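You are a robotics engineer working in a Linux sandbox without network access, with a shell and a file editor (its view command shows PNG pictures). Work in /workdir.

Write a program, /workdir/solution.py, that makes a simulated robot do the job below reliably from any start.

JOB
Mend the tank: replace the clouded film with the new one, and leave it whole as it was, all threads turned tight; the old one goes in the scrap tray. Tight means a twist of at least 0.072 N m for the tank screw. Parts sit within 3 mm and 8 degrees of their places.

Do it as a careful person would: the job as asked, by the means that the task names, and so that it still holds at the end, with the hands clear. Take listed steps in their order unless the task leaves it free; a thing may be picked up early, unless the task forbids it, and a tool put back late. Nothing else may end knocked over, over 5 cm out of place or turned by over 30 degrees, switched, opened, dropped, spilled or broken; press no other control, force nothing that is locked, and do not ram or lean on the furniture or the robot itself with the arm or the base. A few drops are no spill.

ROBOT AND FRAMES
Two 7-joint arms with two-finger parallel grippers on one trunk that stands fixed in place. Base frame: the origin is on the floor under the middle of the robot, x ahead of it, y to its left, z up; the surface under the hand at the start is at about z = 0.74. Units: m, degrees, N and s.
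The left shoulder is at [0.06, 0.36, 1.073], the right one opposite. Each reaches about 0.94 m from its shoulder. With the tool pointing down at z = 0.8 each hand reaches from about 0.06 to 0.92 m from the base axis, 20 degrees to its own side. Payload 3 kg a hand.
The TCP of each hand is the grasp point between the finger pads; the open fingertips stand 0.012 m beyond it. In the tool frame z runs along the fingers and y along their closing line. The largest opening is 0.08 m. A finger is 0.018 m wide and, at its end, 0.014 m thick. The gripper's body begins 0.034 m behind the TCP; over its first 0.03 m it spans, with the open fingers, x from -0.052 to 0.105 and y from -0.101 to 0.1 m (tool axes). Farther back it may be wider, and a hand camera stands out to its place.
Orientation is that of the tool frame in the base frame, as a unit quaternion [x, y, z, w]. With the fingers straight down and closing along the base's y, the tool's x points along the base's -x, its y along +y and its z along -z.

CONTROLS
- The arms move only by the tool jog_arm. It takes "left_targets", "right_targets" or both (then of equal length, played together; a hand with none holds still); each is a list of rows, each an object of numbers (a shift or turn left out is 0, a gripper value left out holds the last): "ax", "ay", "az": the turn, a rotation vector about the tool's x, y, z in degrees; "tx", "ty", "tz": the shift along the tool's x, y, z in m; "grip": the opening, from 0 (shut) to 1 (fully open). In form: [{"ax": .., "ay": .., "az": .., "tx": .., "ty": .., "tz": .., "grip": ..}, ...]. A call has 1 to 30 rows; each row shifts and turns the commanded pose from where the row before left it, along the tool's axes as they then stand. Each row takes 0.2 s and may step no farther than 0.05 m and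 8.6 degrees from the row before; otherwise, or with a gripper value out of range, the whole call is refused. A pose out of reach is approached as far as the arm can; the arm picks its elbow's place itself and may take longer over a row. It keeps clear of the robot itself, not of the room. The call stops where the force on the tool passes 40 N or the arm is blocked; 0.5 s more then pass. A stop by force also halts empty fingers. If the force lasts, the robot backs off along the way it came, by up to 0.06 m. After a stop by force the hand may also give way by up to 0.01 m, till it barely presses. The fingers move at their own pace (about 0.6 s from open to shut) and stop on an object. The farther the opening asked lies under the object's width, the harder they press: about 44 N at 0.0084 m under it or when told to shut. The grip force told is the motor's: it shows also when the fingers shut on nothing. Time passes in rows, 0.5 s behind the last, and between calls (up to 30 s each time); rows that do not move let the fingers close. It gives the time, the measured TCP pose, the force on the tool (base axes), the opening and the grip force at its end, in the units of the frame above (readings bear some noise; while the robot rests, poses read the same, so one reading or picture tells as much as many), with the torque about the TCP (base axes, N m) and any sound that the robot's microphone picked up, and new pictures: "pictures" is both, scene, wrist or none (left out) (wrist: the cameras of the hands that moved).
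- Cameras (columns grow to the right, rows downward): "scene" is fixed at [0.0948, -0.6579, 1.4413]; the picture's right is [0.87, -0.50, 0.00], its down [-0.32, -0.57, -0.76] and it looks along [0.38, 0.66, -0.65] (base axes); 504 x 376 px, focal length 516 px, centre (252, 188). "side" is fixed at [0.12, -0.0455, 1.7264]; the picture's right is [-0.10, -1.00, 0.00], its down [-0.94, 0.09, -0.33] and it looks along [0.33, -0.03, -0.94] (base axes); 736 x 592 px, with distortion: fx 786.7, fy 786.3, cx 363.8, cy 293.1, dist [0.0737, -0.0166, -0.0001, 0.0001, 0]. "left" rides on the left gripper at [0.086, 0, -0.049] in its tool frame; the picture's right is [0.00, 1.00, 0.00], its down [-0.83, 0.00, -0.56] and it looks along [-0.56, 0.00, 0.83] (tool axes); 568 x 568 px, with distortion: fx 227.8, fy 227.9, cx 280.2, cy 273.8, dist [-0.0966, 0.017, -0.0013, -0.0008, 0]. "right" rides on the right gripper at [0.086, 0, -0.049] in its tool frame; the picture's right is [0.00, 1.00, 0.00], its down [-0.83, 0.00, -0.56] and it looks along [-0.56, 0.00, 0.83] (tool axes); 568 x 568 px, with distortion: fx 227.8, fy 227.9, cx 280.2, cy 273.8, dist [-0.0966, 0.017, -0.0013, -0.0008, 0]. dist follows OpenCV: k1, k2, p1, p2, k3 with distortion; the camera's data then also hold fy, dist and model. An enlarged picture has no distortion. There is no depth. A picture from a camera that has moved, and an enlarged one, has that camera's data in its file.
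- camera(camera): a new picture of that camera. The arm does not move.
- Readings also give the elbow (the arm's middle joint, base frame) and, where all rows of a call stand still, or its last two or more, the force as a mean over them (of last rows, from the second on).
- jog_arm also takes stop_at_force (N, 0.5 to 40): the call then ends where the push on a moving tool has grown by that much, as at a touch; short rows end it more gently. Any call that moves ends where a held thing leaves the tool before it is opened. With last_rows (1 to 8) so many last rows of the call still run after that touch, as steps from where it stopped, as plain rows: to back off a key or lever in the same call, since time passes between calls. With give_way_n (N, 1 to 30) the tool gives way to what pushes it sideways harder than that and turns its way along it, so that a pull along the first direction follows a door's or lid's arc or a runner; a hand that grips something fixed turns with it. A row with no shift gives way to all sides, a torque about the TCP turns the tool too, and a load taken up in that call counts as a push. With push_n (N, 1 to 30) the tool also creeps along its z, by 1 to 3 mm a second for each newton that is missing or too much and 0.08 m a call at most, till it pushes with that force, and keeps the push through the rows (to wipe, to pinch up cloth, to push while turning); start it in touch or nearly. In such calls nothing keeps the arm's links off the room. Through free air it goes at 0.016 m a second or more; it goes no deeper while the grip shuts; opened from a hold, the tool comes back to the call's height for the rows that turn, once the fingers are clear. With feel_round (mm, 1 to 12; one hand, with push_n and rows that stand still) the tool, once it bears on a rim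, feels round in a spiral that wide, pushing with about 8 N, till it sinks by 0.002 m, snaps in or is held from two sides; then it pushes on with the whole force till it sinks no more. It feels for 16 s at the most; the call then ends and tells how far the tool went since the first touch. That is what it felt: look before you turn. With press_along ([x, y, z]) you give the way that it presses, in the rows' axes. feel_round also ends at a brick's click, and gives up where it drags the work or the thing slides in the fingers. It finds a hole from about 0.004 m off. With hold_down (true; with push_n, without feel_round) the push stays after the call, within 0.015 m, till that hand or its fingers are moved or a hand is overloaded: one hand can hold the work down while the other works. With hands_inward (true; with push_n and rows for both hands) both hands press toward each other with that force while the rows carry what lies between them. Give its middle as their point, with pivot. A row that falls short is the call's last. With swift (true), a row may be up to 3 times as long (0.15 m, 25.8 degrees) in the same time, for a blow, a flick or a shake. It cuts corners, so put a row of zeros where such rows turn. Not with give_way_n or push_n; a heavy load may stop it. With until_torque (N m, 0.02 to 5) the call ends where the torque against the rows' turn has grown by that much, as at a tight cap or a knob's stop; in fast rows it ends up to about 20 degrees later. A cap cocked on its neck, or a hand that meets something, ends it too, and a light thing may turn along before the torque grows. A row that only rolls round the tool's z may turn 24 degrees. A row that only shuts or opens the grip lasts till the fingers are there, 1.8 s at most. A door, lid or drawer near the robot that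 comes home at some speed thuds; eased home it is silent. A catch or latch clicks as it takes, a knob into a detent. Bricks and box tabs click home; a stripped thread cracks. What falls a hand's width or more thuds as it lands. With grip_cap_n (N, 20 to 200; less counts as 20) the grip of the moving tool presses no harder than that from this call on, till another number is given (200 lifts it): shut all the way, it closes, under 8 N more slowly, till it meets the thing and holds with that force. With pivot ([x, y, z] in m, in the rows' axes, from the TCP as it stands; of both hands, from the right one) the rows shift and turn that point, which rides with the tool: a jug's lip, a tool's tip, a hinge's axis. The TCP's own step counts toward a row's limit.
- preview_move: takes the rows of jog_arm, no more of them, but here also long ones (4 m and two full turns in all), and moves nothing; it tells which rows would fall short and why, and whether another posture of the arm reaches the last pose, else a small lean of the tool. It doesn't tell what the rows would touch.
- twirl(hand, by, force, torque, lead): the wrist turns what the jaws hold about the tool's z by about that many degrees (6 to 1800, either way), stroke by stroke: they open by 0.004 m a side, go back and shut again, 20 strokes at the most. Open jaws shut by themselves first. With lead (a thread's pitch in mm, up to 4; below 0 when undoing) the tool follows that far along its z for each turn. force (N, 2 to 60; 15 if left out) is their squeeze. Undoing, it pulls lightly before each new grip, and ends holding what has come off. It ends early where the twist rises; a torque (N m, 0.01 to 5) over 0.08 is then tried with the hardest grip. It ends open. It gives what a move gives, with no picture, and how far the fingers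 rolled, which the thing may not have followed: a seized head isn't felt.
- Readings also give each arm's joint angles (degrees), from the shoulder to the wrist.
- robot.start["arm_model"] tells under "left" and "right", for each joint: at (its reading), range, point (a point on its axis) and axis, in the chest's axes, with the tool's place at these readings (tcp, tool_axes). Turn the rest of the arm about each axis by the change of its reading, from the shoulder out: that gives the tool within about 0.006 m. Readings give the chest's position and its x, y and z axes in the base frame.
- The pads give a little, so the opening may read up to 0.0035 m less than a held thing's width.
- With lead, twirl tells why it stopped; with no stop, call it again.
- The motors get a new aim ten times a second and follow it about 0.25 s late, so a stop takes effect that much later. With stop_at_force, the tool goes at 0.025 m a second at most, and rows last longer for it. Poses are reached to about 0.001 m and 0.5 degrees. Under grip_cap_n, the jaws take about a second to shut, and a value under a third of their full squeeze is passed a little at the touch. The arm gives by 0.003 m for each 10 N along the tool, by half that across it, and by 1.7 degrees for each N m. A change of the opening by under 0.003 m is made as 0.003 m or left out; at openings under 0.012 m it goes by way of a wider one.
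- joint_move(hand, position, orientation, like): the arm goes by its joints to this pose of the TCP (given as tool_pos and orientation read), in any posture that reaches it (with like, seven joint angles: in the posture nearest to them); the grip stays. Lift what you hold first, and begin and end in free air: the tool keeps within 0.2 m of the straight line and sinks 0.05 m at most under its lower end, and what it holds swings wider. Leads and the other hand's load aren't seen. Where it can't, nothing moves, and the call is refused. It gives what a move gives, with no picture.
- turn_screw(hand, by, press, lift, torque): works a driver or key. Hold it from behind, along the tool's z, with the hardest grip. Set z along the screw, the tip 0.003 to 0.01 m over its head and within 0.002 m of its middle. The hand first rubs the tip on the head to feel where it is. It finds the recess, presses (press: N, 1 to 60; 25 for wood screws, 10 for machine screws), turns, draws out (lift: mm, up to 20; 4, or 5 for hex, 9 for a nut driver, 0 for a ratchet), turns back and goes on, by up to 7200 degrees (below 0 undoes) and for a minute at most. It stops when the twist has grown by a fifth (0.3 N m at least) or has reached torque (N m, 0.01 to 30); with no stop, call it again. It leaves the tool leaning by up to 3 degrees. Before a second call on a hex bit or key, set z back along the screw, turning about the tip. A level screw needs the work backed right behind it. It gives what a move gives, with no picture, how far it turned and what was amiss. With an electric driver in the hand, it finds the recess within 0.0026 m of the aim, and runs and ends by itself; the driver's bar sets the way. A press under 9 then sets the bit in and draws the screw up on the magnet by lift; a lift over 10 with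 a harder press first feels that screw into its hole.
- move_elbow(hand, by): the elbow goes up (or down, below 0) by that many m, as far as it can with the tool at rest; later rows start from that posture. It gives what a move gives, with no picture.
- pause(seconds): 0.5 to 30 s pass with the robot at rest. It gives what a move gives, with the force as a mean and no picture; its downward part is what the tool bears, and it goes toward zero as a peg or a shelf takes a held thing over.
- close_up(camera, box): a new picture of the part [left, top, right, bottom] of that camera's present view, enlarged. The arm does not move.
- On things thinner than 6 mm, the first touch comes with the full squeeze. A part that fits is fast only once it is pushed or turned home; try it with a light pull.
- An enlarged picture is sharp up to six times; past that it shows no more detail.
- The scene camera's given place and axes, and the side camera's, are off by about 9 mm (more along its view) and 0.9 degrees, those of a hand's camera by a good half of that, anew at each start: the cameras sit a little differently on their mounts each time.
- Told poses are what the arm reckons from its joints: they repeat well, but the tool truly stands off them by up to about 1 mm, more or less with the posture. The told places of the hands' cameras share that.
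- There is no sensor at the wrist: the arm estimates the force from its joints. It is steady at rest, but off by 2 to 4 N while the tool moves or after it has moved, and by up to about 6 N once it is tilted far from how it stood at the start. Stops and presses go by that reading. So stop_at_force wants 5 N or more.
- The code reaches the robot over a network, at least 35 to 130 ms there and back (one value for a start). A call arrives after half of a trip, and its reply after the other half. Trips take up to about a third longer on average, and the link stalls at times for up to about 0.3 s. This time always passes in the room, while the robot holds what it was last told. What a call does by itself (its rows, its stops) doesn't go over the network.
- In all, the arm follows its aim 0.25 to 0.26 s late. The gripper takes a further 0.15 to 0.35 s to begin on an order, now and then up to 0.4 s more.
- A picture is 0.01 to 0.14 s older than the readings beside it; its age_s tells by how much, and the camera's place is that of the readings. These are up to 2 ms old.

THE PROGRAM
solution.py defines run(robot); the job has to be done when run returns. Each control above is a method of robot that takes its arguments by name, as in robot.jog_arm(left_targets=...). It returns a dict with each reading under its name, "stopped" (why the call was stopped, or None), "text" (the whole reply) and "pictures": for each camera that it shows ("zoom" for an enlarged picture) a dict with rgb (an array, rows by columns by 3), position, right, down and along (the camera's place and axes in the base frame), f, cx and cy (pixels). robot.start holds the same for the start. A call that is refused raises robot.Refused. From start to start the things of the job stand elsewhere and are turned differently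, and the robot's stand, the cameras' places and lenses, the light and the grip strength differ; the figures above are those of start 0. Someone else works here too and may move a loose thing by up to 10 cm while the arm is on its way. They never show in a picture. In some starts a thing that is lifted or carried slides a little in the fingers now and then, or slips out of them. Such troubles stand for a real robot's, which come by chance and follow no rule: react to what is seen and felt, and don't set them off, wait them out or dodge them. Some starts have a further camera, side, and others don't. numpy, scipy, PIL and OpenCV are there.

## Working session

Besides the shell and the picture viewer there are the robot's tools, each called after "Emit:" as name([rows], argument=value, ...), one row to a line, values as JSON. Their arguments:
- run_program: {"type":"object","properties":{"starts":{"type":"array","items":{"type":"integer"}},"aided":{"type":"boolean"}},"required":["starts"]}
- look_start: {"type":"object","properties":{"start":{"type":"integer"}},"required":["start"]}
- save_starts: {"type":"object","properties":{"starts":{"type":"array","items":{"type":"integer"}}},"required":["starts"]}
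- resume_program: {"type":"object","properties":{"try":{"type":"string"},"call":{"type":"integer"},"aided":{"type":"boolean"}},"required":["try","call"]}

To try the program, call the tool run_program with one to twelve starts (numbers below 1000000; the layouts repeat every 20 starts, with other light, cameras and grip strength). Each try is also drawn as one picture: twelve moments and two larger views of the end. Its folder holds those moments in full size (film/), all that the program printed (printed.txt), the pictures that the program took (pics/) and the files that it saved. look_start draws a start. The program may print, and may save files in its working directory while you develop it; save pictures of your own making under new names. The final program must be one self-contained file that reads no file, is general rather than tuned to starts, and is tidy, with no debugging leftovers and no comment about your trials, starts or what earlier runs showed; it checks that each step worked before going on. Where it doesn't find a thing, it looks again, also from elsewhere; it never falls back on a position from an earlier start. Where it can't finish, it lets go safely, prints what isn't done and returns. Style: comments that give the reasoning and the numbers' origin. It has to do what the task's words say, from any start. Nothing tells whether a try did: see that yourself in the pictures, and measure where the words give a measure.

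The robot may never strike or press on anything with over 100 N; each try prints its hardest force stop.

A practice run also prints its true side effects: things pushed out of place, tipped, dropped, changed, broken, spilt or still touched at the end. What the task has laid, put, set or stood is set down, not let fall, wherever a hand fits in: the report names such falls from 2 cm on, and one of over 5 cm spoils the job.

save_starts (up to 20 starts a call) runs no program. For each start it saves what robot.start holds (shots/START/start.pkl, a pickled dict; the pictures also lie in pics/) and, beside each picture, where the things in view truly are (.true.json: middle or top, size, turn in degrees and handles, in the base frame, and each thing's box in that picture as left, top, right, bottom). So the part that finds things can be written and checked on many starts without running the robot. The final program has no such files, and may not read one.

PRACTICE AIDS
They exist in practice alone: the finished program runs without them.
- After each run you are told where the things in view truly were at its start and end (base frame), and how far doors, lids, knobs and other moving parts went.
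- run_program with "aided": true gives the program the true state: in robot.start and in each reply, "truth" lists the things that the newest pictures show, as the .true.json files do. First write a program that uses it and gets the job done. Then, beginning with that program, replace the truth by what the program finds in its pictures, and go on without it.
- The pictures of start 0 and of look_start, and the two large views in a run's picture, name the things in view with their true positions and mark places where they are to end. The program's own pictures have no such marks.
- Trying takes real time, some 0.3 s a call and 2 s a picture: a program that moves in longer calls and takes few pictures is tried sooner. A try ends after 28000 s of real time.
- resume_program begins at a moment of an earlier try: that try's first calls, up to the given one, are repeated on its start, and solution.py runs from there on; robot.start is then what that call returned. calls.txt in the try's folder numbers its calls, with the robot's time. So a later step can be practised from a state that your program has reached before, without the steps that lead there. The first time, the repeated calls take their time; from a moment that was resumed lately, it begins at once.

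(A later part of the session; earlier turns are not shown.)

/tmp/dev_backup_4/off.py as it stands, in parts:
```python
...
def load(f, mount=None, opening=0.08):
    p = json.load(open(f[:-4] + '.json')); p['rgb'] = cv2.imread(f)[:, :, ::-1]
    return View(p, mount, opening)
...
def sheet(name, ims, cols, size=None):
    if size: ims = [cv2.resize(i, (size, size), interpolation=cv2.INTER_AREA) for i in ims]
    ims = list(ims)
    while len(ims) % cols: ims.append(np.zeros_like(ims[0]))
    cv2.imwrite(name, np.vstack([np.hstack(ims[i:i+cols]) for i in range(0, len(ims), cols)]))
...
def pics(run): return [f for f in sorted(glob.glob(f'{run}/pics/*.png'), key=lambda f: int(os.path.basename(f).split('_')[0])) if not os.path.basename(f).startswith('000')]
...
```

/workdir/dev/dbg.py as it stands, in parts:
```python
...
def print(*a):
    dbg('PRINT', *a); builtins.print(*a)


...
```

Emit:
resume_program(try="026_start25", call=339, aided=true)

```text
start 25: the program ran to its end; ended at 789 s after 137 calls; force stops 0; side effects: none; picture: runs/031_start25/film.png
truly, at the start (base frame, m): film middle [0.513, 0.254, 0.766], turned -148.0 degrees; blue clamp ring middle [0.53, 0.025, 0.782], turned -90.0 degrees; tank screw middle [0.483, 0.075, 0.78], turned -90.0 degrees; tank screw middle [0.483, -0.025, 0.78], turned -90.0 degrees; tank screw middle [0.577, 0.075, 0.78], turned -90.0 degrees; tank screw middle [0.577, -0.025, 0.78], turned -90.0 degrees; clouded film middle [0.53, 0.025, 0.783], turned -90.0 degrees; scrap tray top [0.5, -0.205, 0.753], turned 90.0 degrees; resin tank leaflet middle [0.75, -0.013, 0.873], turned -89.0 degrees; scrap tray middle [0.5, -0.205, 0.76], turned -90.0 degrees; resin tank body middle [0.53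, 0.025, 0.769], turned -90.0 degrees; stubby screwdriver middle [0.335, -0.142, 0.797], turned 95.0 degrees; resin tank parts board middle [0.46, 0.025, 0.759], turned -90.0 degrees; teal work t-shirt middle [0.799, 0.416, 0.781], its own corners (two of the hem, then the upper outer ends) [[0.843, 0.551, 0.742], [0.817, 0.415, 0.741], [0.722, 0.501, 0.743], [0.877, 0.485, 0.741]], the middle of its top edge [0.79, 0.276, 0.749], 13% lying open; folded teal t-shirt middle [0.476, 0.541, 0.769], turned -89.0 degrees; folded teal t-shirt middle [0.493, 0.546, 0.749], turned -91.0 degrees
truly, at the end (base frame, m): film middle [0.529, 0.027, 0.783], turned 90.0 degrees; blue clamp ring middle [0.529, 0.027, 0.782], turned -90.0 degrees; tank screw middle [0.408, 0.156, 0.758], turned 131.0 degrees; tank screw middle [0.461, 0.056, 0.758], turned -5.0 degrees; tank screw middle [0.377, 0.231, 0.752], turned -1.0 degrees; tank screw middle [0.53, 0.047, 0.786], turned 0.0 degrees; clouded film middle [0.497, -0.207, 0.761], turned 0.0 degrees; scrap tray top [0.5, -0.206, 0.753], turned 90.0 degrees; resin tank body middle [0.529, 0.027, 0.769], turned -90.0 degrees; resin tank leaflet middle [0.75, -0.013, 0.873], turned -89.0 degrees; resin tank parts board middle [0.459, 0.026, 0.759], turned -90.0 degrees; scrap tray middle [0.5, -0.206, 0.76], turned -90.0 degrees; stubby screwdriver middle [0.334, -0.141, 0.797], turned 95.0 degrees
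```

```bash
cd /workdir; ls runs | tail -3
```

```text
029_start30
030_start30
031_start25
```

```bash
cd /workdir; tail -4 runs/030_start30/log.txt | cut -c1-400; cat > dev/t15.py <<'E'
exec(open('/workdir/dev/off.py').read())
def shots(run):
    P = pics(run); out = []
    for d in pickle.load(open(f'{run}/shots.pkl', 'rb')):
        d['view'] = load(P[d['index']], d['mount'], d['opening']); out.append(d)
    return out
if __name__ == '__main__':
    D = shots('runs/031_start25')
    for d in D:
        if d['tag'] == 'sweep': print([(t['centre'], t['yaw'], t['tilt']) for t in d['truth']], d['view'].rgb.shape)
    sheet('v/a.png', [d['view'].rgb[:, :, ::-1].astype(np.uint8) for d in D if d['tag'] == 'sweep'] + [d['view'].rgb[:, :, ::-1].astype(np.uint8) for d in D if d['tag'] != 'sweep'][:4], 4, 460)
E
python dev/t15.py
```

```text
[419 731]    l 3 {'stop_at_force': 8} at [345.6 322.1 775.2] yaw -80 err [ 0.47 -0.45  0.16  0.09 -0.07 -0.1 ] F [ 0.8 -0.4  3. ] M [0.08 0.09 0.16] open 15.0/0 J7 -132.8 
[420 732]    l 1  at [345.4 322.  775. ] yaw -80 err [ 0.27 -0.55 -0.04  0.09 -0.07 -0.1 ] F [ 0.7 -0.4  3. ] M [0.1  0.08 0.12] open 8.1/20 J7 -132.8 
[421 733]    l 4  at [344.8 322.6 790.4] yaw -80 err [-0.33  0.05  0.36  0.09 -0.07 -0.1 ] F [ 1.6 -1.6  2.4] M [ 0.12  0.11 -0.1 ] open 8.1/20 J7 -130.4 
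[422 736]    l 8  at [380.7 344.2 825.5] yaw -37 err [ 0.45 -0.67  0.5  -0.07  0.15  0.21] F [ 1.3 -0.2  2.7] M [-0.11  0.18  0.03] open 0.0/16 J7 -86.3 {'stopped': 'stopped in row 8 (left hand): the held thing left the tool; the commanded pose is now the measured one', 'stopped in row 8 (left hand)': 'the held thing left the tool; the commanded pose 
[([0.408, 0.156, 0.758], 131.0, 0), ([0.461, 0.056, 0.758], -5.0, 0), ([0.377, 0.231, 0.752], -1.0, 81), ([0.53, 0.047, 0.786], 0.0, 0)] (568, 568, 3)
[([0.408, 0.156, 0.758], 131.0, 0), ([0.461, 0.056, 0.758], -5.0, 0), ([0.377, 0.231, 0.752], -1.0, 81), ([0.53, 0.047, 0.786], 0.0, 0)] (568, 568, 3)
[([0.408, 0.156, 0.758], 131.0, 0), ([0.461, 0.056, 0.758], -5.0, 0), ([0.377, 0.231, 0.752], -1.0, 81), ([0.53, 0.047, 0.786], 0.0, 0)] (568, 568, 3)
[([0.408, 0.156, 0.758], 131.0, 0), ([0.461, 0.056, 0.758], -5.0, 0), ([0.377, 0.231, 0.752], -1.0, 81), ([0.53, 0.047, 0.786], 0.0, 0)] (568, 568, 3)
```

View /workdir/v/a.png

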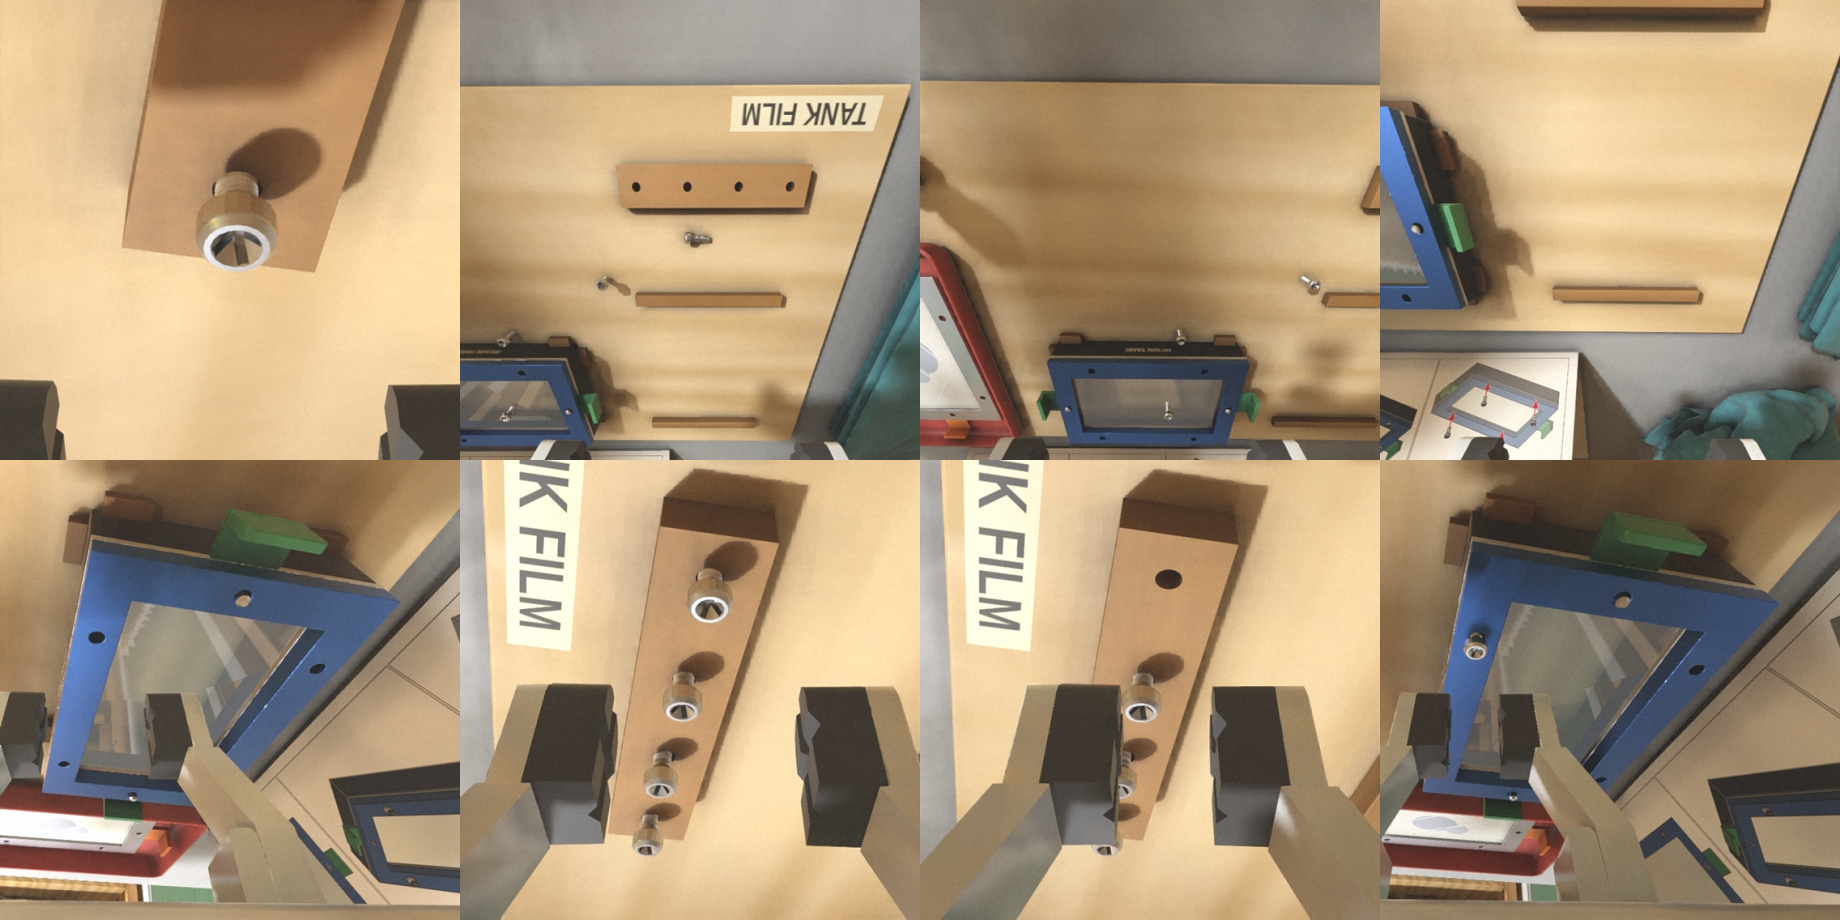

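```bash
cd /workdir; ls runs/031_start25/pics | head -8; grep -E "J7" runs/030_start30/log.txt | sed -E 's/^\[([0-9]+) [0-9]+\].* at (\[[^]]*\]) yaw (\S+) .*J7 (\S+).*/\1 \2 \3 \4/' | tr -s ' ' | awk 'NR>22' | tr '\n' ';' | cut -c1-2500
```

```text
386_zoom.json
386_zoom.png
388_left.json
388_left.png
391_zoom.json
391_zoom.png
393_zoom.json
393_zoom.png
361 [578.7 74.3 828.7] -80 -90.0;366 [344.7 357.1 802.4] -80 -134.8;371 [345. 356.8 802.4] -80 -134.7;372 [344.8 357. 787. ] -80 -137.2;373 [345.6 357.1 775.8] -80 -139.5;374 [345.5 357.2 775.8] -80 -139.5;375 [345. 356.4 790.5] -80 -137.0;376 [577.4 73.4 829. ] -80 -90.3;379 [578.1 74.4 817.6] -80 -90.7;382 [578.6 72.9 810.6] -80 -89.9;385 [579.4 72.8 804.4] -80 -90.0;386 [579.2 72.4 804.3] -80 -90.0;387 [578.3 73.7 800.3] -80 -90.4;388 [578.4 73.7 800.4] -80 -90.4;389 [578.1 74.1 820.2] -80 -89.9;390 [344.8 356.9 802.1] -80 -135.1;395 [578. 74.4 829. ] -80 -90.5;400 [577.9 74.6 829.2] -80 -90.6;401 [578.6 74.3 812.7] -80 -91.0;402 [578.8 74.1 800.2] -80 -91.3;403 [578.1 74. 800. ] -80 -91.3;404 [578.7 74.1 818.3] -80 -90.8;405 [530. 144.8 825.3] -43 -63.6;406 [530.3 145. 825.3] -43 -63.7;407 [578.9 174.4 829.1] -80 -102.4;412 [344.5 322.8 800.5] -80 -128.8;417 [344.8 322.6 800.6] -80 -128.7;418 [345.4 322. 786.6] -80 -131.0;419 [345.6 322.1 775.2] -80 -132.8;420 [345.4 322. 775. ] -80 -132.8;421 [344.8 322.6 790.4] -80 -130.4;422 [380.7 344.2 825.5] -37 -86.3;
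```

```bash
cd /workdir; ls; wc -l dev/*.py; cat build.sh; cat dev/p1_geom.py dev/dbg.py
```

```text
L
S
T
__pycache__
build.sh
dev
mont.py
pics
runs
shots
solution.py
start0
tools_sum.py
v
   116 dev/base.py
    74 dev/dbg.py
    37 dev/e1.py
    25 dev/e2.py
    17 dev/e3.py
    14 dev/e4.py
    16 dev/e5.py
    21 dev/e6.py
    27 dev/e7.py
    14 dev/e8.py
    12 dev/e9.py
    24 dev/mkstate.py
    36 dev/off.py
   113 dev/p1_geom.py
   282 dev/p2_fit.py
   124 dev/p3_find.py
    97 dev/p3b_screw.py
   158 dev/p4_hand.py
   525 dev/p5_job.py
   143 dev/state.py
    14 dev/t1.py
    19 dev/t10.py
    23 dev/t11.py
    44 dev/t12.py
     8 dev/t13.py
    12 dev/t14.py
    11 dev/t15.py
    40 dev/t2.py
    21 dev/t3.py
    10 dev/t4.py
    32 dev/t5.py
    25 dev/t6.py
    17 dev/t7.py
     5 dev/t8.py
    10 dev/t9.py
    43 dev/x1.py
     8 dev/x10.py
    15 dev/x11.py
    17 dev/x12.py
    28 dev/x13.py
    57 dev/x2.py
     8 dev/x3.py
    13 dev/x4.py
    48 dev/x5.py
    45 dev/x6.py
    45 dev/x7.py
    18 dev/x8.py
    16 dev/x9.py
    12 dev/xlib.py
  2539 total
#!/bin/bash
# dev build: with logging
cd /workdir; cat dev/p1_geom.py dev/dbg.py dev/p2_fit.py dev/p3_find.py dev/p3b_screw.py <(echo; echo) dev/p4_hand.py dev/p5_job.py "$@" > solution.py; python -m py_compile solution.py
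from itertools import combinations

import cv2
import numpy as np
from scipy.ndimage import gaussian_filter1d
from scipy.optimize import least_squares
from scipy.spatial.transform import Rotation

MM = 0.001

# ---------------------------------------------------------------------------
# Sizes.  Parts were measured in close-ups; the hand's come from its data sheet.
# A part's frame has its origin in the middle of its top face, x along its long
# side and z up.  Poses are 4 x 4 matrices in the base frame.
# ---------------------------------------------------------------------------
TABLE_Z = 0.74
BOARD_Z = TABLE_Z + 9 * MM
HALF_L, HALF_W = 88 * MM, 56 * MM        # body, film frame and ring share this outline
BODY_H, FILM_H, RING_H = 26 * MM, 3 * MM, 8 * MM
BODY_TOP = BOARD_Z + BODY_H
WINDOW = (70 * MM, 38 * MM)
SCREW_XY = [(50 * MM, 47 * MM), (-50 * MM, -47 * MM), (50 * MM, -47 * MM), (-50 * MM, 47 * MM)]  # crosswise
PIN_XY = [(79 * MM, 0.0), (-79 * MM, 0.0)]
HOLE_R, PIN_H = 3.1 * MM, 14 * MM     # pins and screws are 5 mm thick, which leaves 0.6 mm of play
HEAD_D, HEAD_H, PITCH = 8.5 * MM, 4 * MM, 0.8 * MM
SCREW_TIP = 17.3 * MM                    # from the middle of a screw's head to its tip
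THREAD = 3.4 * MM                        # a screw rises this far before it comes free
TAB_X, TAB_HALF_W, TAB_T, TAB_TOP = 104 * MM, 13 * MM, 4 * MM, 12.7 * MM
TRAY_HALF, TRAY_H, TRAY_FLOOR = (117.5 * MM, 75 * MM), 22 * MM, 4 * MM
STRIP_HALF, STRIP_H, SOCKET_R = (63 * MM, 12 * MM), 10 * MM, 2.85 * MM     # the strip that holds loose screws
SOCKET_XY = [(x * MM, 0.0) for x in (51, 17, -17, -51)]
TIP = 12 * MM                            # the fingertips stand this far beyond the TCP
HEAD_IN_HAND = TIP - 4 * MM              # a carried screw's head lies wholly on the pads
DOWN = np.diag([-1.0, 1.0, -1.0])        # fingers down, closing along the base's y


def pose(p=(0, 0, 0), R=None):
    M = np.eye(4)
    M[:3, 3] = p
    if R is not None:
        M[:3, :3] = R
    return M


def rot(axis, degrees):
    return Rotation.from_euler(axis, degrees, degrees=True).as_matrix()


def nudge(v):
    """The pose of a shift v[:3] (m) and a rotation vector v[3:] (rad)."""
    return pose(v[:3], Rotation.from_rotvec(v[3:]).as_matrix())


def raised(M, dz):
    return pose((0, 0, dz)) @ M


def upright(p, yaw=0.0):
    """The hand's pose with the fingers straight down, turned by `yaw` about the vertical."""
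    return pose(p, rot('z', yaw) @ DOWN)


def carry(M, points):
    return np.asarray(points, float) @ M[:3, :3].T + M[:3, 3]


def inv(M):
    return np.linalg.inv(M)


def heading(M):
    """Where the x axis points, in degrees about the vertical."""
    return np.degrees(np.arctan2(M[1, 0], M[0, 0]))


def tilt(M):
    return np.degrees(np.arccos(np.clip(abs(M[2, 2]), 0, 1)))


def level(M):
    return pose(M[:3, 3], rot('z', heading(M)))


def wrap(degrees, period=360):
    return (degrees + period / 2) % period - period / 2


def angle_between(A, B):
    return np.degrees(Rotation.from_matrix(A[:3, :3].T @ B[:3, :3]).magnitude())


def corners(half_x=HALF_L, half_y=HALF_W, z=0.0):
    return np.array([[half_x, half_y, z], [-half_x, half_y, z], [-half_x, -half_y, z], [half_x, -half_y, z]])


def gap(A, B):
    """How far the corners of a frame-shaped part move between two poses."""
    return np.linalg.norm(carry(A, corners()) - carry(B, corners()), axis=1).max()


HALF_TURN = pose(R=rot('z', 180))        # every part looks and fits the same after it


def facing(M, like):
    """M or M after half a turn, whichever is nearer to `like`."""
    return M if M[:3, 0] @ like[:3, 0] >= 0 else M @ HALF_TURN


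# The hand camera in the tool frame, as the data sheet gives it (columns: right, down, along).
CAMERA = pose((0.086, 0, -0.049), np.array([[0, -0.828, -0.5607], [1, 0, 0], [0, -0.5607, 0.828]]))
CAMERA[:3, :3] = Rotation.from_matrix(CAMERA[:3, :3]).as_matrix()


import pickle, builtins
np.set_printoptions(precision=2, suppress=True, linewidth=250)
_LOG = open('log.txt', 'w'); _N = {'pic': 0, 'call': 0, 't': 0.0, 'truth': None}
def dbg(*a):
    _LOG.write('[%d %.0f] ' % (_N['call'], _N['t']) + ' '.join(str(x) for x in a) + '\n'); _LOG.flush()
def vec(M): return np.r_[M[:3, 3] * 1000, Rotation.from_matrix(M[:3, :3]).as_rotvec(degrees=True)]
def dbg_move(h, rows, options):
    r = h.reply; P = h.pose
    err = np.r_[(P[:3, 3] - h.aim[:3, 3]) * 1000, Rotation.from_matrix(P[:3, :3] @ h.aim[:3, :3].T).as_rotvec(degrees=True)]
    ex = {k: v for k, v in r.items() if not k.startswith(('left', 'right', 'chest')) and k not in ('text', 'pictures', 'truth', 'time_s') and v is not None}
    dbg('  ', h.side[0], len(rows), options or '', 'at', P[:3, 3] * 1000, 'yaw %.0f' % h.yaw(P), 'err', err, 'F', h.reading('wrist_force'), 'M', h.reading('moment'), 'open %.1f/%.0f' % (h.opening * 1000, h.reading('grasp_force')), 'J7', h.reading('joint angles')[6], str(ex)[:200] if ex else '')
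def dbg_pic(h, reply):
    _N['pic'] += 1
    tr = reply.get('truth')
    if tr is not None:
        tr = tr['things'] if isinstance(tr, dict) else tr
        L = [(t['name'][:7], t['centre'], t['yaw'], t['tilt']) for t in tr if 'centre' in t and t['name'] in ('film', 'clouded film', 'blue clamp ring', 'tank screw', 'resin tank body', 'stubby screwdriver')]
        _N['raw'] = tr
        for x in L:
            if x[0] == 'stubby ':
                if x[2] != _N.get('driver'): dbg('DRIVER', x[1:])
                _N['driver'] = x[2]
        L = [x for x in L if x not in (_N['truth'] or []) and x[0] != 'stubby ']; _N['truth'] = [(t['name'][:7], t['centre'], t['yaw'], t['tilt']) for t in tr if 'tilt' in t and 'centre' in t]
        if L: dbg('      truth', str(L).replace(' ', '').replace("'", ''))
def dbg_fit(view, part, M, found, share):
    model = part.edges; model.name = part.name.replace(' ', '_')
    dbg('    fit', model.name, 'share %.2f' % share, 'pose', found[:3, 3] * 1000, 'head %.2f tilt %.2f' % (heading(found), tilt(found)), 'moved', vec(inv(M) @ found), dbg_paint(view, found))
    im = np.ascontiguousarray(view.rgb[:, :, ::-1].astype(np.uint8))
    rows = np.array(model.rows); P = carry(found, rows[:, :3])
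    sight = carry(inv(found), view.eye[:3, 3]) - rows[:, :3]
    f1, f2 = (sight * rows[:, 6:9]).sum(1) > 0, (sight * rows[:, 9:12]).sum(1) > 0
    use = ((f1 != f2) if model.hue else (f1 | f2)) & view.shows(P)
    for u in view.project(P[use]): cv2.circle(im, tuple(int(n) for n in np.round(u * 16)), 12, (0, 255, 255), -1, cv2.LINE_AA, 4)
    cv2.imwrite('fit_%03d_%s.jpg' % (_N['call'], model.name), im)
    _FITS.append(dict(index=_N['pic'] - 1, call=_N['call'], model=model.name, M=M, found=found, share=share, mount=view.mount, opening=view.opening)); pickle.dump(_FITS, open('fits.pkl', 'wb'))
_FITS = []
class Counted:
    def __init__(s, robot): s._r = robot
    def __getattr__(s, k):
        f = getattr(s._r, k)
        if k in ('start', 'Refused'): return f
        def g(**kw):
            out = f(**kw); _N['call'] += 1; _N['t'] = out.get('time_s', _N['t']); return out
        return g
def print(*a):
    dbg('PRINT', *a); builtins.print(*a)


def save(job, tag='state'):
    d = {k: v for k, v in vars(job).items() if k not in ('left', 'right', 'robot')}
    pickle.dump(dict(d, mounts=(job.left.mount, job.right.mount), aims=(job.left.aim, job.right.aim), call=_N['call']), open(tag + '.pkl', 'wb'))



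def dbg_paint(view, M):
    P = carry(M, [(x * MM, y * MM, 0) for x in range(-70, 71, 10) for y in (-47, 47) if abs(x) != 50] + [(x * MM, y * MM, 0) for x in (-79, 79) for y in range(-45, 46, 10) if abs(y) > 10])
    P = P[view.shows(P)]
    if not len(P): return ''
    c = view.colours(view.project(P)[None])[0]
    return 'paint v %.0f pic %.0f blue %.2f' % (np.median(c.max(-1)), np.median(view.rgb.max(-1)), np.median(blueness(c)))


def screw_overlay(v, head, axis):
    im = np.ascontiguousarray(v.rgb[:, :, ::-1].astype(np.uint8))
    depth, radius, angle, rim, end, weight = SCREW_OUTLINE.T
    sight = unit(v.eye[:3, 3] - head); side = unit(np.cross(axis, sight)); front = np.cross(side, axis)
    pts = head + np.column_stack([depth, radius * np.cos(angle), radius * np.sin(angle)]) @ np.stack([axis, front, side])
    shown = ((end == 0) | (end * (axis @ sight) < -0.1)) & (weight > 0)
    for u in v.project(pts[shown]): cv2.circle(im, tuple(int(n) for n in np.round(u * 16)), 14, (0, 255, 255), -1, cv2.LINE_AA, 4)
    return im
def dbg_screw(view, head, axis, score, held=None):
    dbg('    SCREW score %.2f' % score, 'head', head * 1000, 'axis', axis, '' if held is None else 'held %s' % vec(held))
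    cv2.imwrite('fit_%03d_screw.jpg' % _N['call'], screw_overlay(view, head, axis))
```

```bash
cd /workdir; cat dev/p2_fit.py dev/p3_find.py
```

```text
# ---------------------------------------------------------------------------
# Pictures, and fitting a part's edges to them
# ---------------------------------------------------------------------------
class View:
    """A picture from a hand camera; `mount` corrects the camera's told pose."""

    def __init__(self, picture, mount=None, opening=0.08):
        self.rgb = np.asarray(picture['rgb'], np.float32)
        axes = np.column_stack([picture[k] for k in ('right', 'down', 'along')])
        self.told = pose(picture['position'], Rotation.from_matrix(axes).as_matrix())
        self.tool = self.told @ inv(CAMERA)
        self.mount = np.eye(4) if mount is None else mount
        self.opening = opening
        self.focal = np.array([picture['f'], picture.get('fy', picture['f'])], float)
        self.centre = np.array([picture['cx'], picture['cy']], float)
        self.dist = picture.get('dist')

    @property
    def eye(self):
        return self.told @ self.mount

    def project(self, points):
        q = carry(inv(self.eye), points)
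        x, y = (q[..., i] / np.maximum(q[..., 2], 1e-3) for i in (0, 1))
        if self.dist is not None:
            k1, k2, p1, p2, k3 = self.dist
            r2 = np.minimum(x * x + y * y, 4.0)
            g = 1 + r2 * (k1 + r2 * (k2 + r2 * k3))
            x, y = (x * g + 2 * p1 * x * y + p2 * (r2 + 2 * x * x),
                    y * g + p1 * (r2 + 2 * y * y) + 2 * p2 * x * y)
        return np.stack([x, y], -1) * self.focal + self.centre

    def shows(self, points, margin=3):
        """Which points lie in the picture and are not hidden by the hand itself."""
        u = self.project(points)
        size = np.array(self.rgb.shape[1::-1])
        seen = ((u > margin) & (u < size - 1 - margin)).all(-1)
        eye = carry(inv(self.tool), self.eye[:3, 3])
        ray = carry(inv(self.tool), points) - eye
        seen &= ray[..., 2] > -0.35 * ray[..., 0]          # the gripper's body hides flatter rays
        ray = np.where(np.abs(ray) < 1e-9, 1e-9, ray)
        for side in (-1, 1):                               # each finger as two boxes: pad and shank
            for z0, z1, y0, y1 in ((-0.012, TIP + MM, -MM, 0.016), (-0.04, -0.008, 0.002, 0.03)):
                a = (np.array([-0.011, side * (self.opening / 2 + y0), z0]) - eye) / ray
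                b = (np.array([0.011, side * (self.opening / 2 + y1), z1]) - eye) / ray
                enter, leave = np.minimum(a, b).max(-1), np.maximum(a, b).min(-1)
                seen &= (enter > leave) | (enter > 1)
        return seen

    def colours(self, pixels):
        u = np.asarray(pixels, np.float32)
        return cv2.remap(self.rgb, u[..., 0], u[..., 1], cv2.INTER_LINEAR, borderMode=cv2.BORDER_REPLICATE)


def blueness(rgb):
    """Logarithms of channel ratios hardly change between light and shade."""
    r, g, b = np.moveaxis(np.log(rgb + 8), -1, 0)
    return np.minimum(b - r, 2.5 * (b - g))


def greenness(rgb):
    r, g, b = np.moveaxis(np.log(rgb + 8), -1, 0)
    return np.minimum(g - r, g - b)


def redness(rgb):
    r, g, b = np.moveaxis(np.log(rgb + 8), -1, 0)
    return r - g - np.maximum(g - b, 0)


def orangeness(rgb):
    r, g, b = np.moveaxis(np.log(rgb + 8), -1, 0)
    return np.minimum(r - g, 2 * (g - b))


def darkness(rgb):
    return -np.log(rgb.max(-1) + 8)


class Edges:
    """Points along a part's edges, each with its direction and the normals of its two faces.

    With a `hue`, only the outline counts, and only where that hue lies on its inner side."""

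    def __init__(self, name, hue=None):
        self.name, self.hue = name, hue
        self.rows = []

    def line(self, a, b, face1, face2, weight=1.0, keep=None):
        a, b = np.array(a, float), np.array(b, float)
        length = np.linalg.norm(b - a)
        count = max(2, int(length / (2.5 * MM)))
        for s in np.linspace(1.5 * MM, length - 1.5 * MM, count) / length:
            p = a + s * (b - a)
            if keep is None or keep(p):
                self.rows.append([*p, *(b - a) / length, *face1, *face2, weight])

    def rectangle(self, half, z, up=1, inward=False, keep=None):
        c = corners(*half, z)
        for i, out in enumerate(([0, 1, 0], [-1, 0, 0], [0, -1, 0], [1, 0, 0])):
            self.line(c[i], c[(i + 1) % 4], (0, 0, up), np.array(out) * (-1 if inward else 1), keep=keep)

    def circle(self, xy, radius, z, inward=False, weight=1.0):
        for a in np.linspace(0, 2 * np.pi, 12, endpoint=False):
            out = np.array([np.cos(a), np.sin(a), 0])
            self.rows.append([*(np.array([*xy, z]) + radius * out), -out[1], out[0], 0,
                              0, 0, 1, *(-out if inward else out), weight])


def ring_outline():
    """The blue ring against its background: safe from far off, but a millimetre rough."""
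    model = Edges('ring', blueness)
    for z, up in ((0, 1), (1 * MM - RING_H, -1)):          # the shaded foot of its sides shows no blue
        model.rectangle((HALF_L, HALF_W), z, up)
        model.rectangle(WINDOW, z, up, inward=True)
    return model


def frame_edges():
    """The top face of the ring or the body.  Its edges are crisp even in the hand's shadow."""
    model = Edges('frame')
    bevel = 0.15 * MM
    model.rectangle((HALF_L - bevel, HALF_W - bevel), 0)
    model.rectangle(np.add(WINDOW, bevel), 0, inward=True)
    return model


def tray_outline():
    model = Edges('tray', redness)

    def straight(p):
        return (np.abs(p[:2]) < np.subtract(TRAY_HALF, 15 * MM)).any()
    for z, up in ((0, 1), (-TRAY_H, -1)):
        model.rectangle(TRAY_HALF, z, up, keep=straight)
    return model


def strip_edges():
    model = Edges('strip')
    model.rectangle(STRIP_HALF, 0)
    for xy in SOCKET_XY:                                   # screws may hide these
        model.circle(xy, SOCKET_R, 0, inward=True, weight=0.5)
    return model


def film_edges():
    model = Edges('film')

    def beside_tab(p):
        return abs(p[1]) > TAB_HALF_W + 4 * MM
    model.rectangle((HALF_L, HALF_W), 0, keep=beside_tab)
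    model.rectangle(WINDOW, 0, inward=True)
    for xy in SCREW_XY + PIN_XY:
        model.circle(xy, HOLE_R, 0, inward=True)
    for end in (-1, 1):                                    # the top of each tab
        for out in (-1, 1):
            x = end * TAB_X + out * TAB_T / 2
            model.line((x, -TAB_HALF_W, TAB_TOP), (x, TAB_HALF_W, TAB_TOP), (0, 0, 1), (out, 0, 0))
            model.line((end * (HALF_L + 2 * MM), out * TAB_HALF_W, 0), (end * (TAB_X - 2 * MM), out * TAB_HALF_W, 0),
                       (0, 0, 1), (0, out, 0))
    return model


def edge_profiles(view, model, M, reach):
    """Edge strength across each visible model point, out to `reach` (m) on both sides.

    Returns the strengths, their spacing in pixels, how each point's offset changes with
    a nudge of the pose, the points' weights and their pixels per metre."""
    rows = np.array(model.rows)
    local, along, face1, face2, weight = rows[:, :3], rows[:, 3:6], rows[:, 6:9], rows[:, 9:12], rows[:, 12]
    sight = carry(inv(M), view.eye[:3, 3]) - local
    front1, front2 = (sight * face1).sum(1) > 0, (sight * face2).sum(1) > 0
    use = (front1 != front2) if model.hue else (front1 | front2)
    use &= view.shows(carry(M, local))
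    if use.sum() < 25:
        return None
    local, along, outward, weight = local[use], along[use], (face1 + face2)[use], weight[use]
    u = view.project(carry(M, local))
    step = 1e-5

    def slope(shift):
        return (view.project(carry(M, local + step * shift)) - u) / step
    tangent = slope(along)
    scale = np.linalg.norm(tangent, axis=1)
    tangent /= scale[:, None]
    normal = tangent[:, ::-1] * [1, -1]
    normal *= np.sign((slope(outward) * normal).sum(1) + 1e-12)[:, None]
    moves = list(np.eye(3)) + [np.cross(axis, local) for axis in np.eye(3)]
    jacobian = np.column_stack([(slope(m) * normal).sum(1) for m in moves])
    spacing = np.maximum(0.5, reach * scale / 40)
    offsets = np.arange(-48, 49)[None, :, None] * spacing[:, None, None]
    line = u[:, None] + offsets * normal[:, None]
    rgb = np.mean([view.colours(line + (k * 0.4 * MM * scale[:, None] * tangent)[:, None]) for k in range(-2, 3)], 0)
    # The square root evens out the contrast in light and shade; colour counts double,
    # since a grey frame can be as bright as the wood under it.
    root = np.sqrt(rgb + 4)
    grey = root.mean(-1, keepdims=True)
    strength = np.linalg.norm(gaussian_filter1d(grey + 2 * (root - grey), 1.8, axis=1, order=1), axis=-1)
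    if model.hue:
        hue = gaussian_filter1d(model.hue(rgb), 1.5, axis=1)
        strength *= np.clip((np.roll(hue, 5, 1) - np.roll(hue, -5, 1)) / 0.25, 0, 1)
    strength = strength[:, 8:-8]
    strength /= strength.max(1, keepdims=True) * 0.5 + strength + 0.06
    return strength, spacing, jacobian, weight, scale


def peaks_of(strength, spacing):
    """The four strongest edges of each profile: offsets in pixels, and strengths."""
    left, mid, right = strength[:, :-2], strength[:, 1:-1], strength[:, 2:]
    height = np.where((mid > left) & (mid >= right) & (mid > 0.2), mid, 0)
    best = np.argsort(-height, 1)[:, :4]
    left, mid, right, height = (np.take_along_axis(a, best, 1) for a in (left, mid, right, height))
    place = best + 1 - strength.shape[1] // 2 + np.clip(0.5 * (right - left) / (2 * mid - left - right + 1e-9), -1, 1)
    return place * spacing[:, None], height


def fit_edges(view, model, M, reach, prior):
    """The pose near M that best lays the model's edges on edges in the picture.

    `prior` says how far off M may be, along and about its axes (m, rad).
    Returns the pose and the share of the visible points that lie on an edge."""
    random = np.random.default_rng(0)
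    share = 0.0
    for search in (reach, max(reach / 3, 1.5 * MM), 1.2 * MM):
        profiles = edge_profiles(view, model, M, search)
        if profiles is None:
            return M, 0.0
        strength, spacing, jacobian, weight, scale = profiles
        place, height = peaks_of(strength, spacing)
        J = jacobian * prior
        width = np.maximum(np.maximum(0.8, spacing * 1.2), 0.2 * MM * scale)

        def match(steps, widen):
            miss = (place[None] - (steps @ J.T)[:, :, None]) / (widen * width[None, :, None])
            return height[None] * np.exp(-0.5 * miss ** 2)

        def merit(steps, widen):
            return match(steps, widen).max(2) @ weight - 0.5 * (steps ** 2).sum(1)

        def polish(step):
            for widen in (2.5, 2, 1.5, 1.5, 1, 1, 1):
                m = match(step[None], widen)[0]
                target = np.take_along_axis(place, m.argmax(1)[:, None], 1)[:, 0]
                w = m.max(1) * weight / width ** 2
                step = np.linalg.solve(J.T @ (J * w[:, None]) + np.eye(6), J.T @ (w * target))
            return step
        # Shadows and the faces' lower edges run beside the true ones, so poses are first
        # drawn from random picks of edge points, and only the best few are polished.
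        steps = np.zeros((1, 6))
        if search > 1.2 * MM:
            pick = random.integers(len(J), size=(1500, 7))
            which = (height[pick] ** 2 * random.random((1500, 7, 4)) ** 2).argmax(2)
            A = J[pick] * (height[pick, which] > 0)[..., None] / width[pick][..., None]
            b = place[pick, which] / width[pick]
            At = A.transpose(0, 2, 1)
            drawn = np.linalg.solve(At @ A + np.eye(6), At @ b[..., None])[..., 0]
            steps = np.vstack([steps, drawn[np.argsort(-merit(drawn, 2))[:12]]])
        steps = np.array([polish(s) for s in steps])
        step = steps[merit(steps, 1).argmax()]
        share = float(np.average(match(step[None], 1)[0].max(1) > 0.2, weights=weight))
        M = M @ nudge(step * prior)
    return M, share


def solve_mount(views, ring_poses):
    """The camera's true mount and the ring's pose, from fits made in several hand poses.

    Each fit gives the ring as seen from the camera; the right mount makes them all agree."""
    seen = [inv(v.eye) @ M for v, M in zip(views, ring_poses)]

    def misses(x):
        mount, ring = nudge(x[:6]), ring_poses[0] @ nudge(x[6:])
        apart = [carry(v.told @ mount @ s, corners()) - carry(ring, corners()) for v, s in zip(views, seen)]
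        # The mount is off by about 6 mm and 0.5 degrees, told poses by some 0.3 mm, and the
        # ring lies about as high as the table makes it.
        return np.r_[np.ravel(apart) / (0.3 * MM), x[:3] / (6 * MM), x[3:6] / np.radians(0.7),
                     (ring[2, 3] - BODY_TOP - FILM_H - RING_H) / (4 * MM)]
    result = least_squares(misses, np.zeros(12), x_scale=0.01, loss='soft_l1', f_scale=2.0)
    spread = np.sqrt(np.mean(result.fun[:-7] ** 2)) * 0.3 * MM
    return nudge(result.x[:6]), ring_poses[0] @ nudge(result.x[6:]), spread


# ---------------------------------------------------------------------------
# Finding the parts by their colour, roughly, anywhere in a picture
# ---------------------------------------------------------------------------
CELL = 3 * MM


def plan(view, z, centre=(0.5, 0.0), half=(0.4, 0.65)):
    """The picture laid out on the level plane at height z: points, colours, and which are seen."""
    x, y = (c + np.arange(-h, h, CELL) for c, h in zip(centre, half))
    points = np.stack(np.meshgrid(x, y, [z], indexing='ij'), -1)[:, :, 0]
    return points, view.colours(view.project(points)), view.shows(points)


def find_shape(view, hue, ramp, z, half, window=None):
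    """Level poses of a coloured rectangle or frame: the best match, if there is a fair one.

    `ramp` runs from surely another colour to surely this one.  The colour must fill the
    shape and end at its edge, which rules out the leaflet's smaller drawings."""
    points, rgb, seen = plan(view, z)
    mask = (np.interp(hue(rgb), ramp, (0, 1)) * seen).astype(np.float32)
    band = 15 * MM
    size = int(np.hypot(half[0] + band, half[1] + band) / CELL) + 1
    grid = np.stack(np.mgrid[-size:size + 1, -size:size + 1], -1) * CELL
    best, found = 0.25, []
    for turn in range(0, 180, 3):
        local = np.abs(grid @ rot('z', turn)[:2, :2])
        shape = (local < half).all(-1)
        if window:
            shape &= (local > window).any(-1)
        around = (local < np.add(half, band)).all(-1) & ~shape
        kernel = (shape / shape.sum() - around / around.sum()).astype(np.float32)
        score = cv2.filter2D(mask, -1, kernel, borderType=cv2.BORDER_CONSTANT)
        at = np.unravel_index(score.argmax(), score.shape)
        if score[at] > best:
            best, found = score[at], [pose(points[at], rot('z', turn))]
    return found


def find_tabs(view, hue, thresholds, z):
    """Level poses of a film, from pairs of coloured spots as far apart as its tabs; likeliest first."""
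    points, rgb, seen = plan(view, z + TAB_TOP / 2)
    value = hue(rgb)
    spots = []
    for threshold in thresholds:           # one tab may lie in the light and one in the shade
        count, labels, stats, _ = cv2.connectedComponentsWithStats(((value > threshold) & seen).astype(np.uint8))
        for label in range(1, count):
            # A tab covers 26 x 18 mm; seen at a slant, its upright hides part of that or adds to it.
            area = stats[label, cv2.CC_STAT_AREA] * CELL ** 2
            if 120 * MM ** 2 < area < 1300 * MM ** 2 and stats[label, 2:4].max() * CELL < 55 * MM:
                spot = labels == label
                middle = points[spot].mean(0)
                if all(np.linalg.norm(middle - other) > 15 * MM for other, _ in spots):
                    spots.append((middle, area * (np.median(value[spot]) - thresholds[0] + 0.05)))
    pairs = []
    for (a, mass_a), (b, mass_b) in combinations(spots, 2):
        miss = abs(np.linalg.norm(a - b) - 2 * (TAB_X - 4 * MM))
        if miss < 30 * MM:
            M = pose((*(a + b)[:2] / 2, z), rot('z', np.degrees(np.arctan2(*(a - b)[1::-1]))))
            pairs.append((min(mass_a, mass_b) / (miss + 15 * MM), M))
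    return [M for _, M in sorted(pairs, key=lambda p: -p[0])][:3]


def find_strip(view):
    """The level pose of the screw strip, from four dark spots in a row with none between them."""
    points, rgb, seen = plan(view, BOARD_Z + STRIP_H, view.tool[:2, 3], (0.2, 0.2))
    spots = cv2.morphologyEx(darkness(rgb), cv2.MORPH_TOPHAT, np.ones((7, 7))) * seen      # under 21 mm wide
    near_spot = cv2.dilate(spots, np.ones((3, 3)))
    between = np.mean([SOCKET_XY[1:], SOCKET_XY[:-1]], 0)
    best, found = 0.25, []
    for turn in range(0, 180, 3):
        def sample(image, places):
            return [np.roll(image, -np.round(rot('z', turn)[:2, :2] @ xy / CELL).astype(int), (0, 1)) for xy in places]
        score = np.min(sample(near_spot, SOCKET_XY), 0) - np.max(sample(spots, between), 0)
        at = np.unravel_index(score.argmax(), score.shape)
        if score[at] > best:
            best, found = score[at], [pose(points[at], rot('z', turn))]
    return found


class Part:
    """How to recognise a part, and how to hold it.

    `spot` gives rough poses from a picture; `grips` are poses of the hand in the part's
    frame, which close on `width` and come down with the fingers `gape` apart."""

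    def __init__(self, name, spot, edges, outline=None, grips=(), width=0.0, gape=0.0, thickness=FILM_H):
        self.name, self.spot, self.edges, self.outline = name, spot, edges, outline
        self.grips, self.width, self.gape, self.thickness = grips, width, gape, thickness
        self.points = np.array(edges.rows)[:, :3]

    def fit(self, view, M, off, resting=False):
        """The part's pose and the share of its edges found, if M is at most `off` (m) wrong.

        A part that has been `resting` since it was seen at M can only have slid."""
        shift, turn = 0.6 * off, np.radians(0.4 * off / MM)            # a turn that moves its ends about as much
        slack = np.array([shift, shift, shift, turn, turn, turn])
        if resting:
            slack[2:5] = 0.1 * MM, 0.002, 0.002
        elif not self.grips:                                           # what is never lifted lies level
            slack[3:5] = 0.002
        if self.outline and off > 5 * MM:
            M, _ = fit_edges(view, self.outline, M, off, slack)
            off, slack = 3 * MM, np.minimum(slack, [2 * MM] * 3 + [0.02] * 3)
        return fit_edges(view, self.edges, M, off, slack)


# The colour limits lie between the parts' hues and those of the wood and the cloth around them.
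BODY = Part('tank body', lambda view: find_shape(view, darkness, (-4.8, -4.3), BODY_TOP, (HALF_L, HALF_W), WINDOW),
            frame_edges())
TRAY = Part('scrap tray', lambda view: find_shape(view, redness, (0.25, 0.45), BOARD_Z + TRAY_H, TRAY_HALF),
            tray_outline())
STRIP = Part('screw strip', find_strip, strip_edges())
# The ring is held across the middle of a long side, the fingertips 2.5 mm over its foot.
RING = Part('clamp ring', lambda view: find_shape(view, blueness, (-0.15, 0.25), BODY_TOP, (HALF_L, HALF_W), WINDOW),
            frame_edges(), ring_outline(), [upright((0, 47 * MM, TIP - 5.5 * MM), 180)], 18 * MM, 30 * MM, RING_H)
# The tray is only 14 mm longer than a film, so the old one is held by the sides of a tab.
OLD_FILM = Part('clouded film', lambda view: find_tabs(view, orangeness, (0.3, 0.37, 0.44, 0.51), BODY_TOP - 10 * MM),
                film_edges(), None, [upright((-99.5 * MM, 0, TIP - 2.5 * MM), 180)], 2 * TAB_HALF_W, 40 * MM)
# The new one is held by a tab's faces, which sets it square to the hand.  With a gape
# of 12 mm, the inner finger stays 2.5 mm clear of the pin.
NEW_FILM = Part('new film', lambda view: find_tabs(view, greenness, (0.03, 0.1, 0.2), BODY_TOP - 15 * MM),
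                film_edges(), None, [upright((TAB_X, 0, TIP + 1.5 * MM), yaw) for yaw in (-90, 90)], TAB_T, 12 * MM)
```

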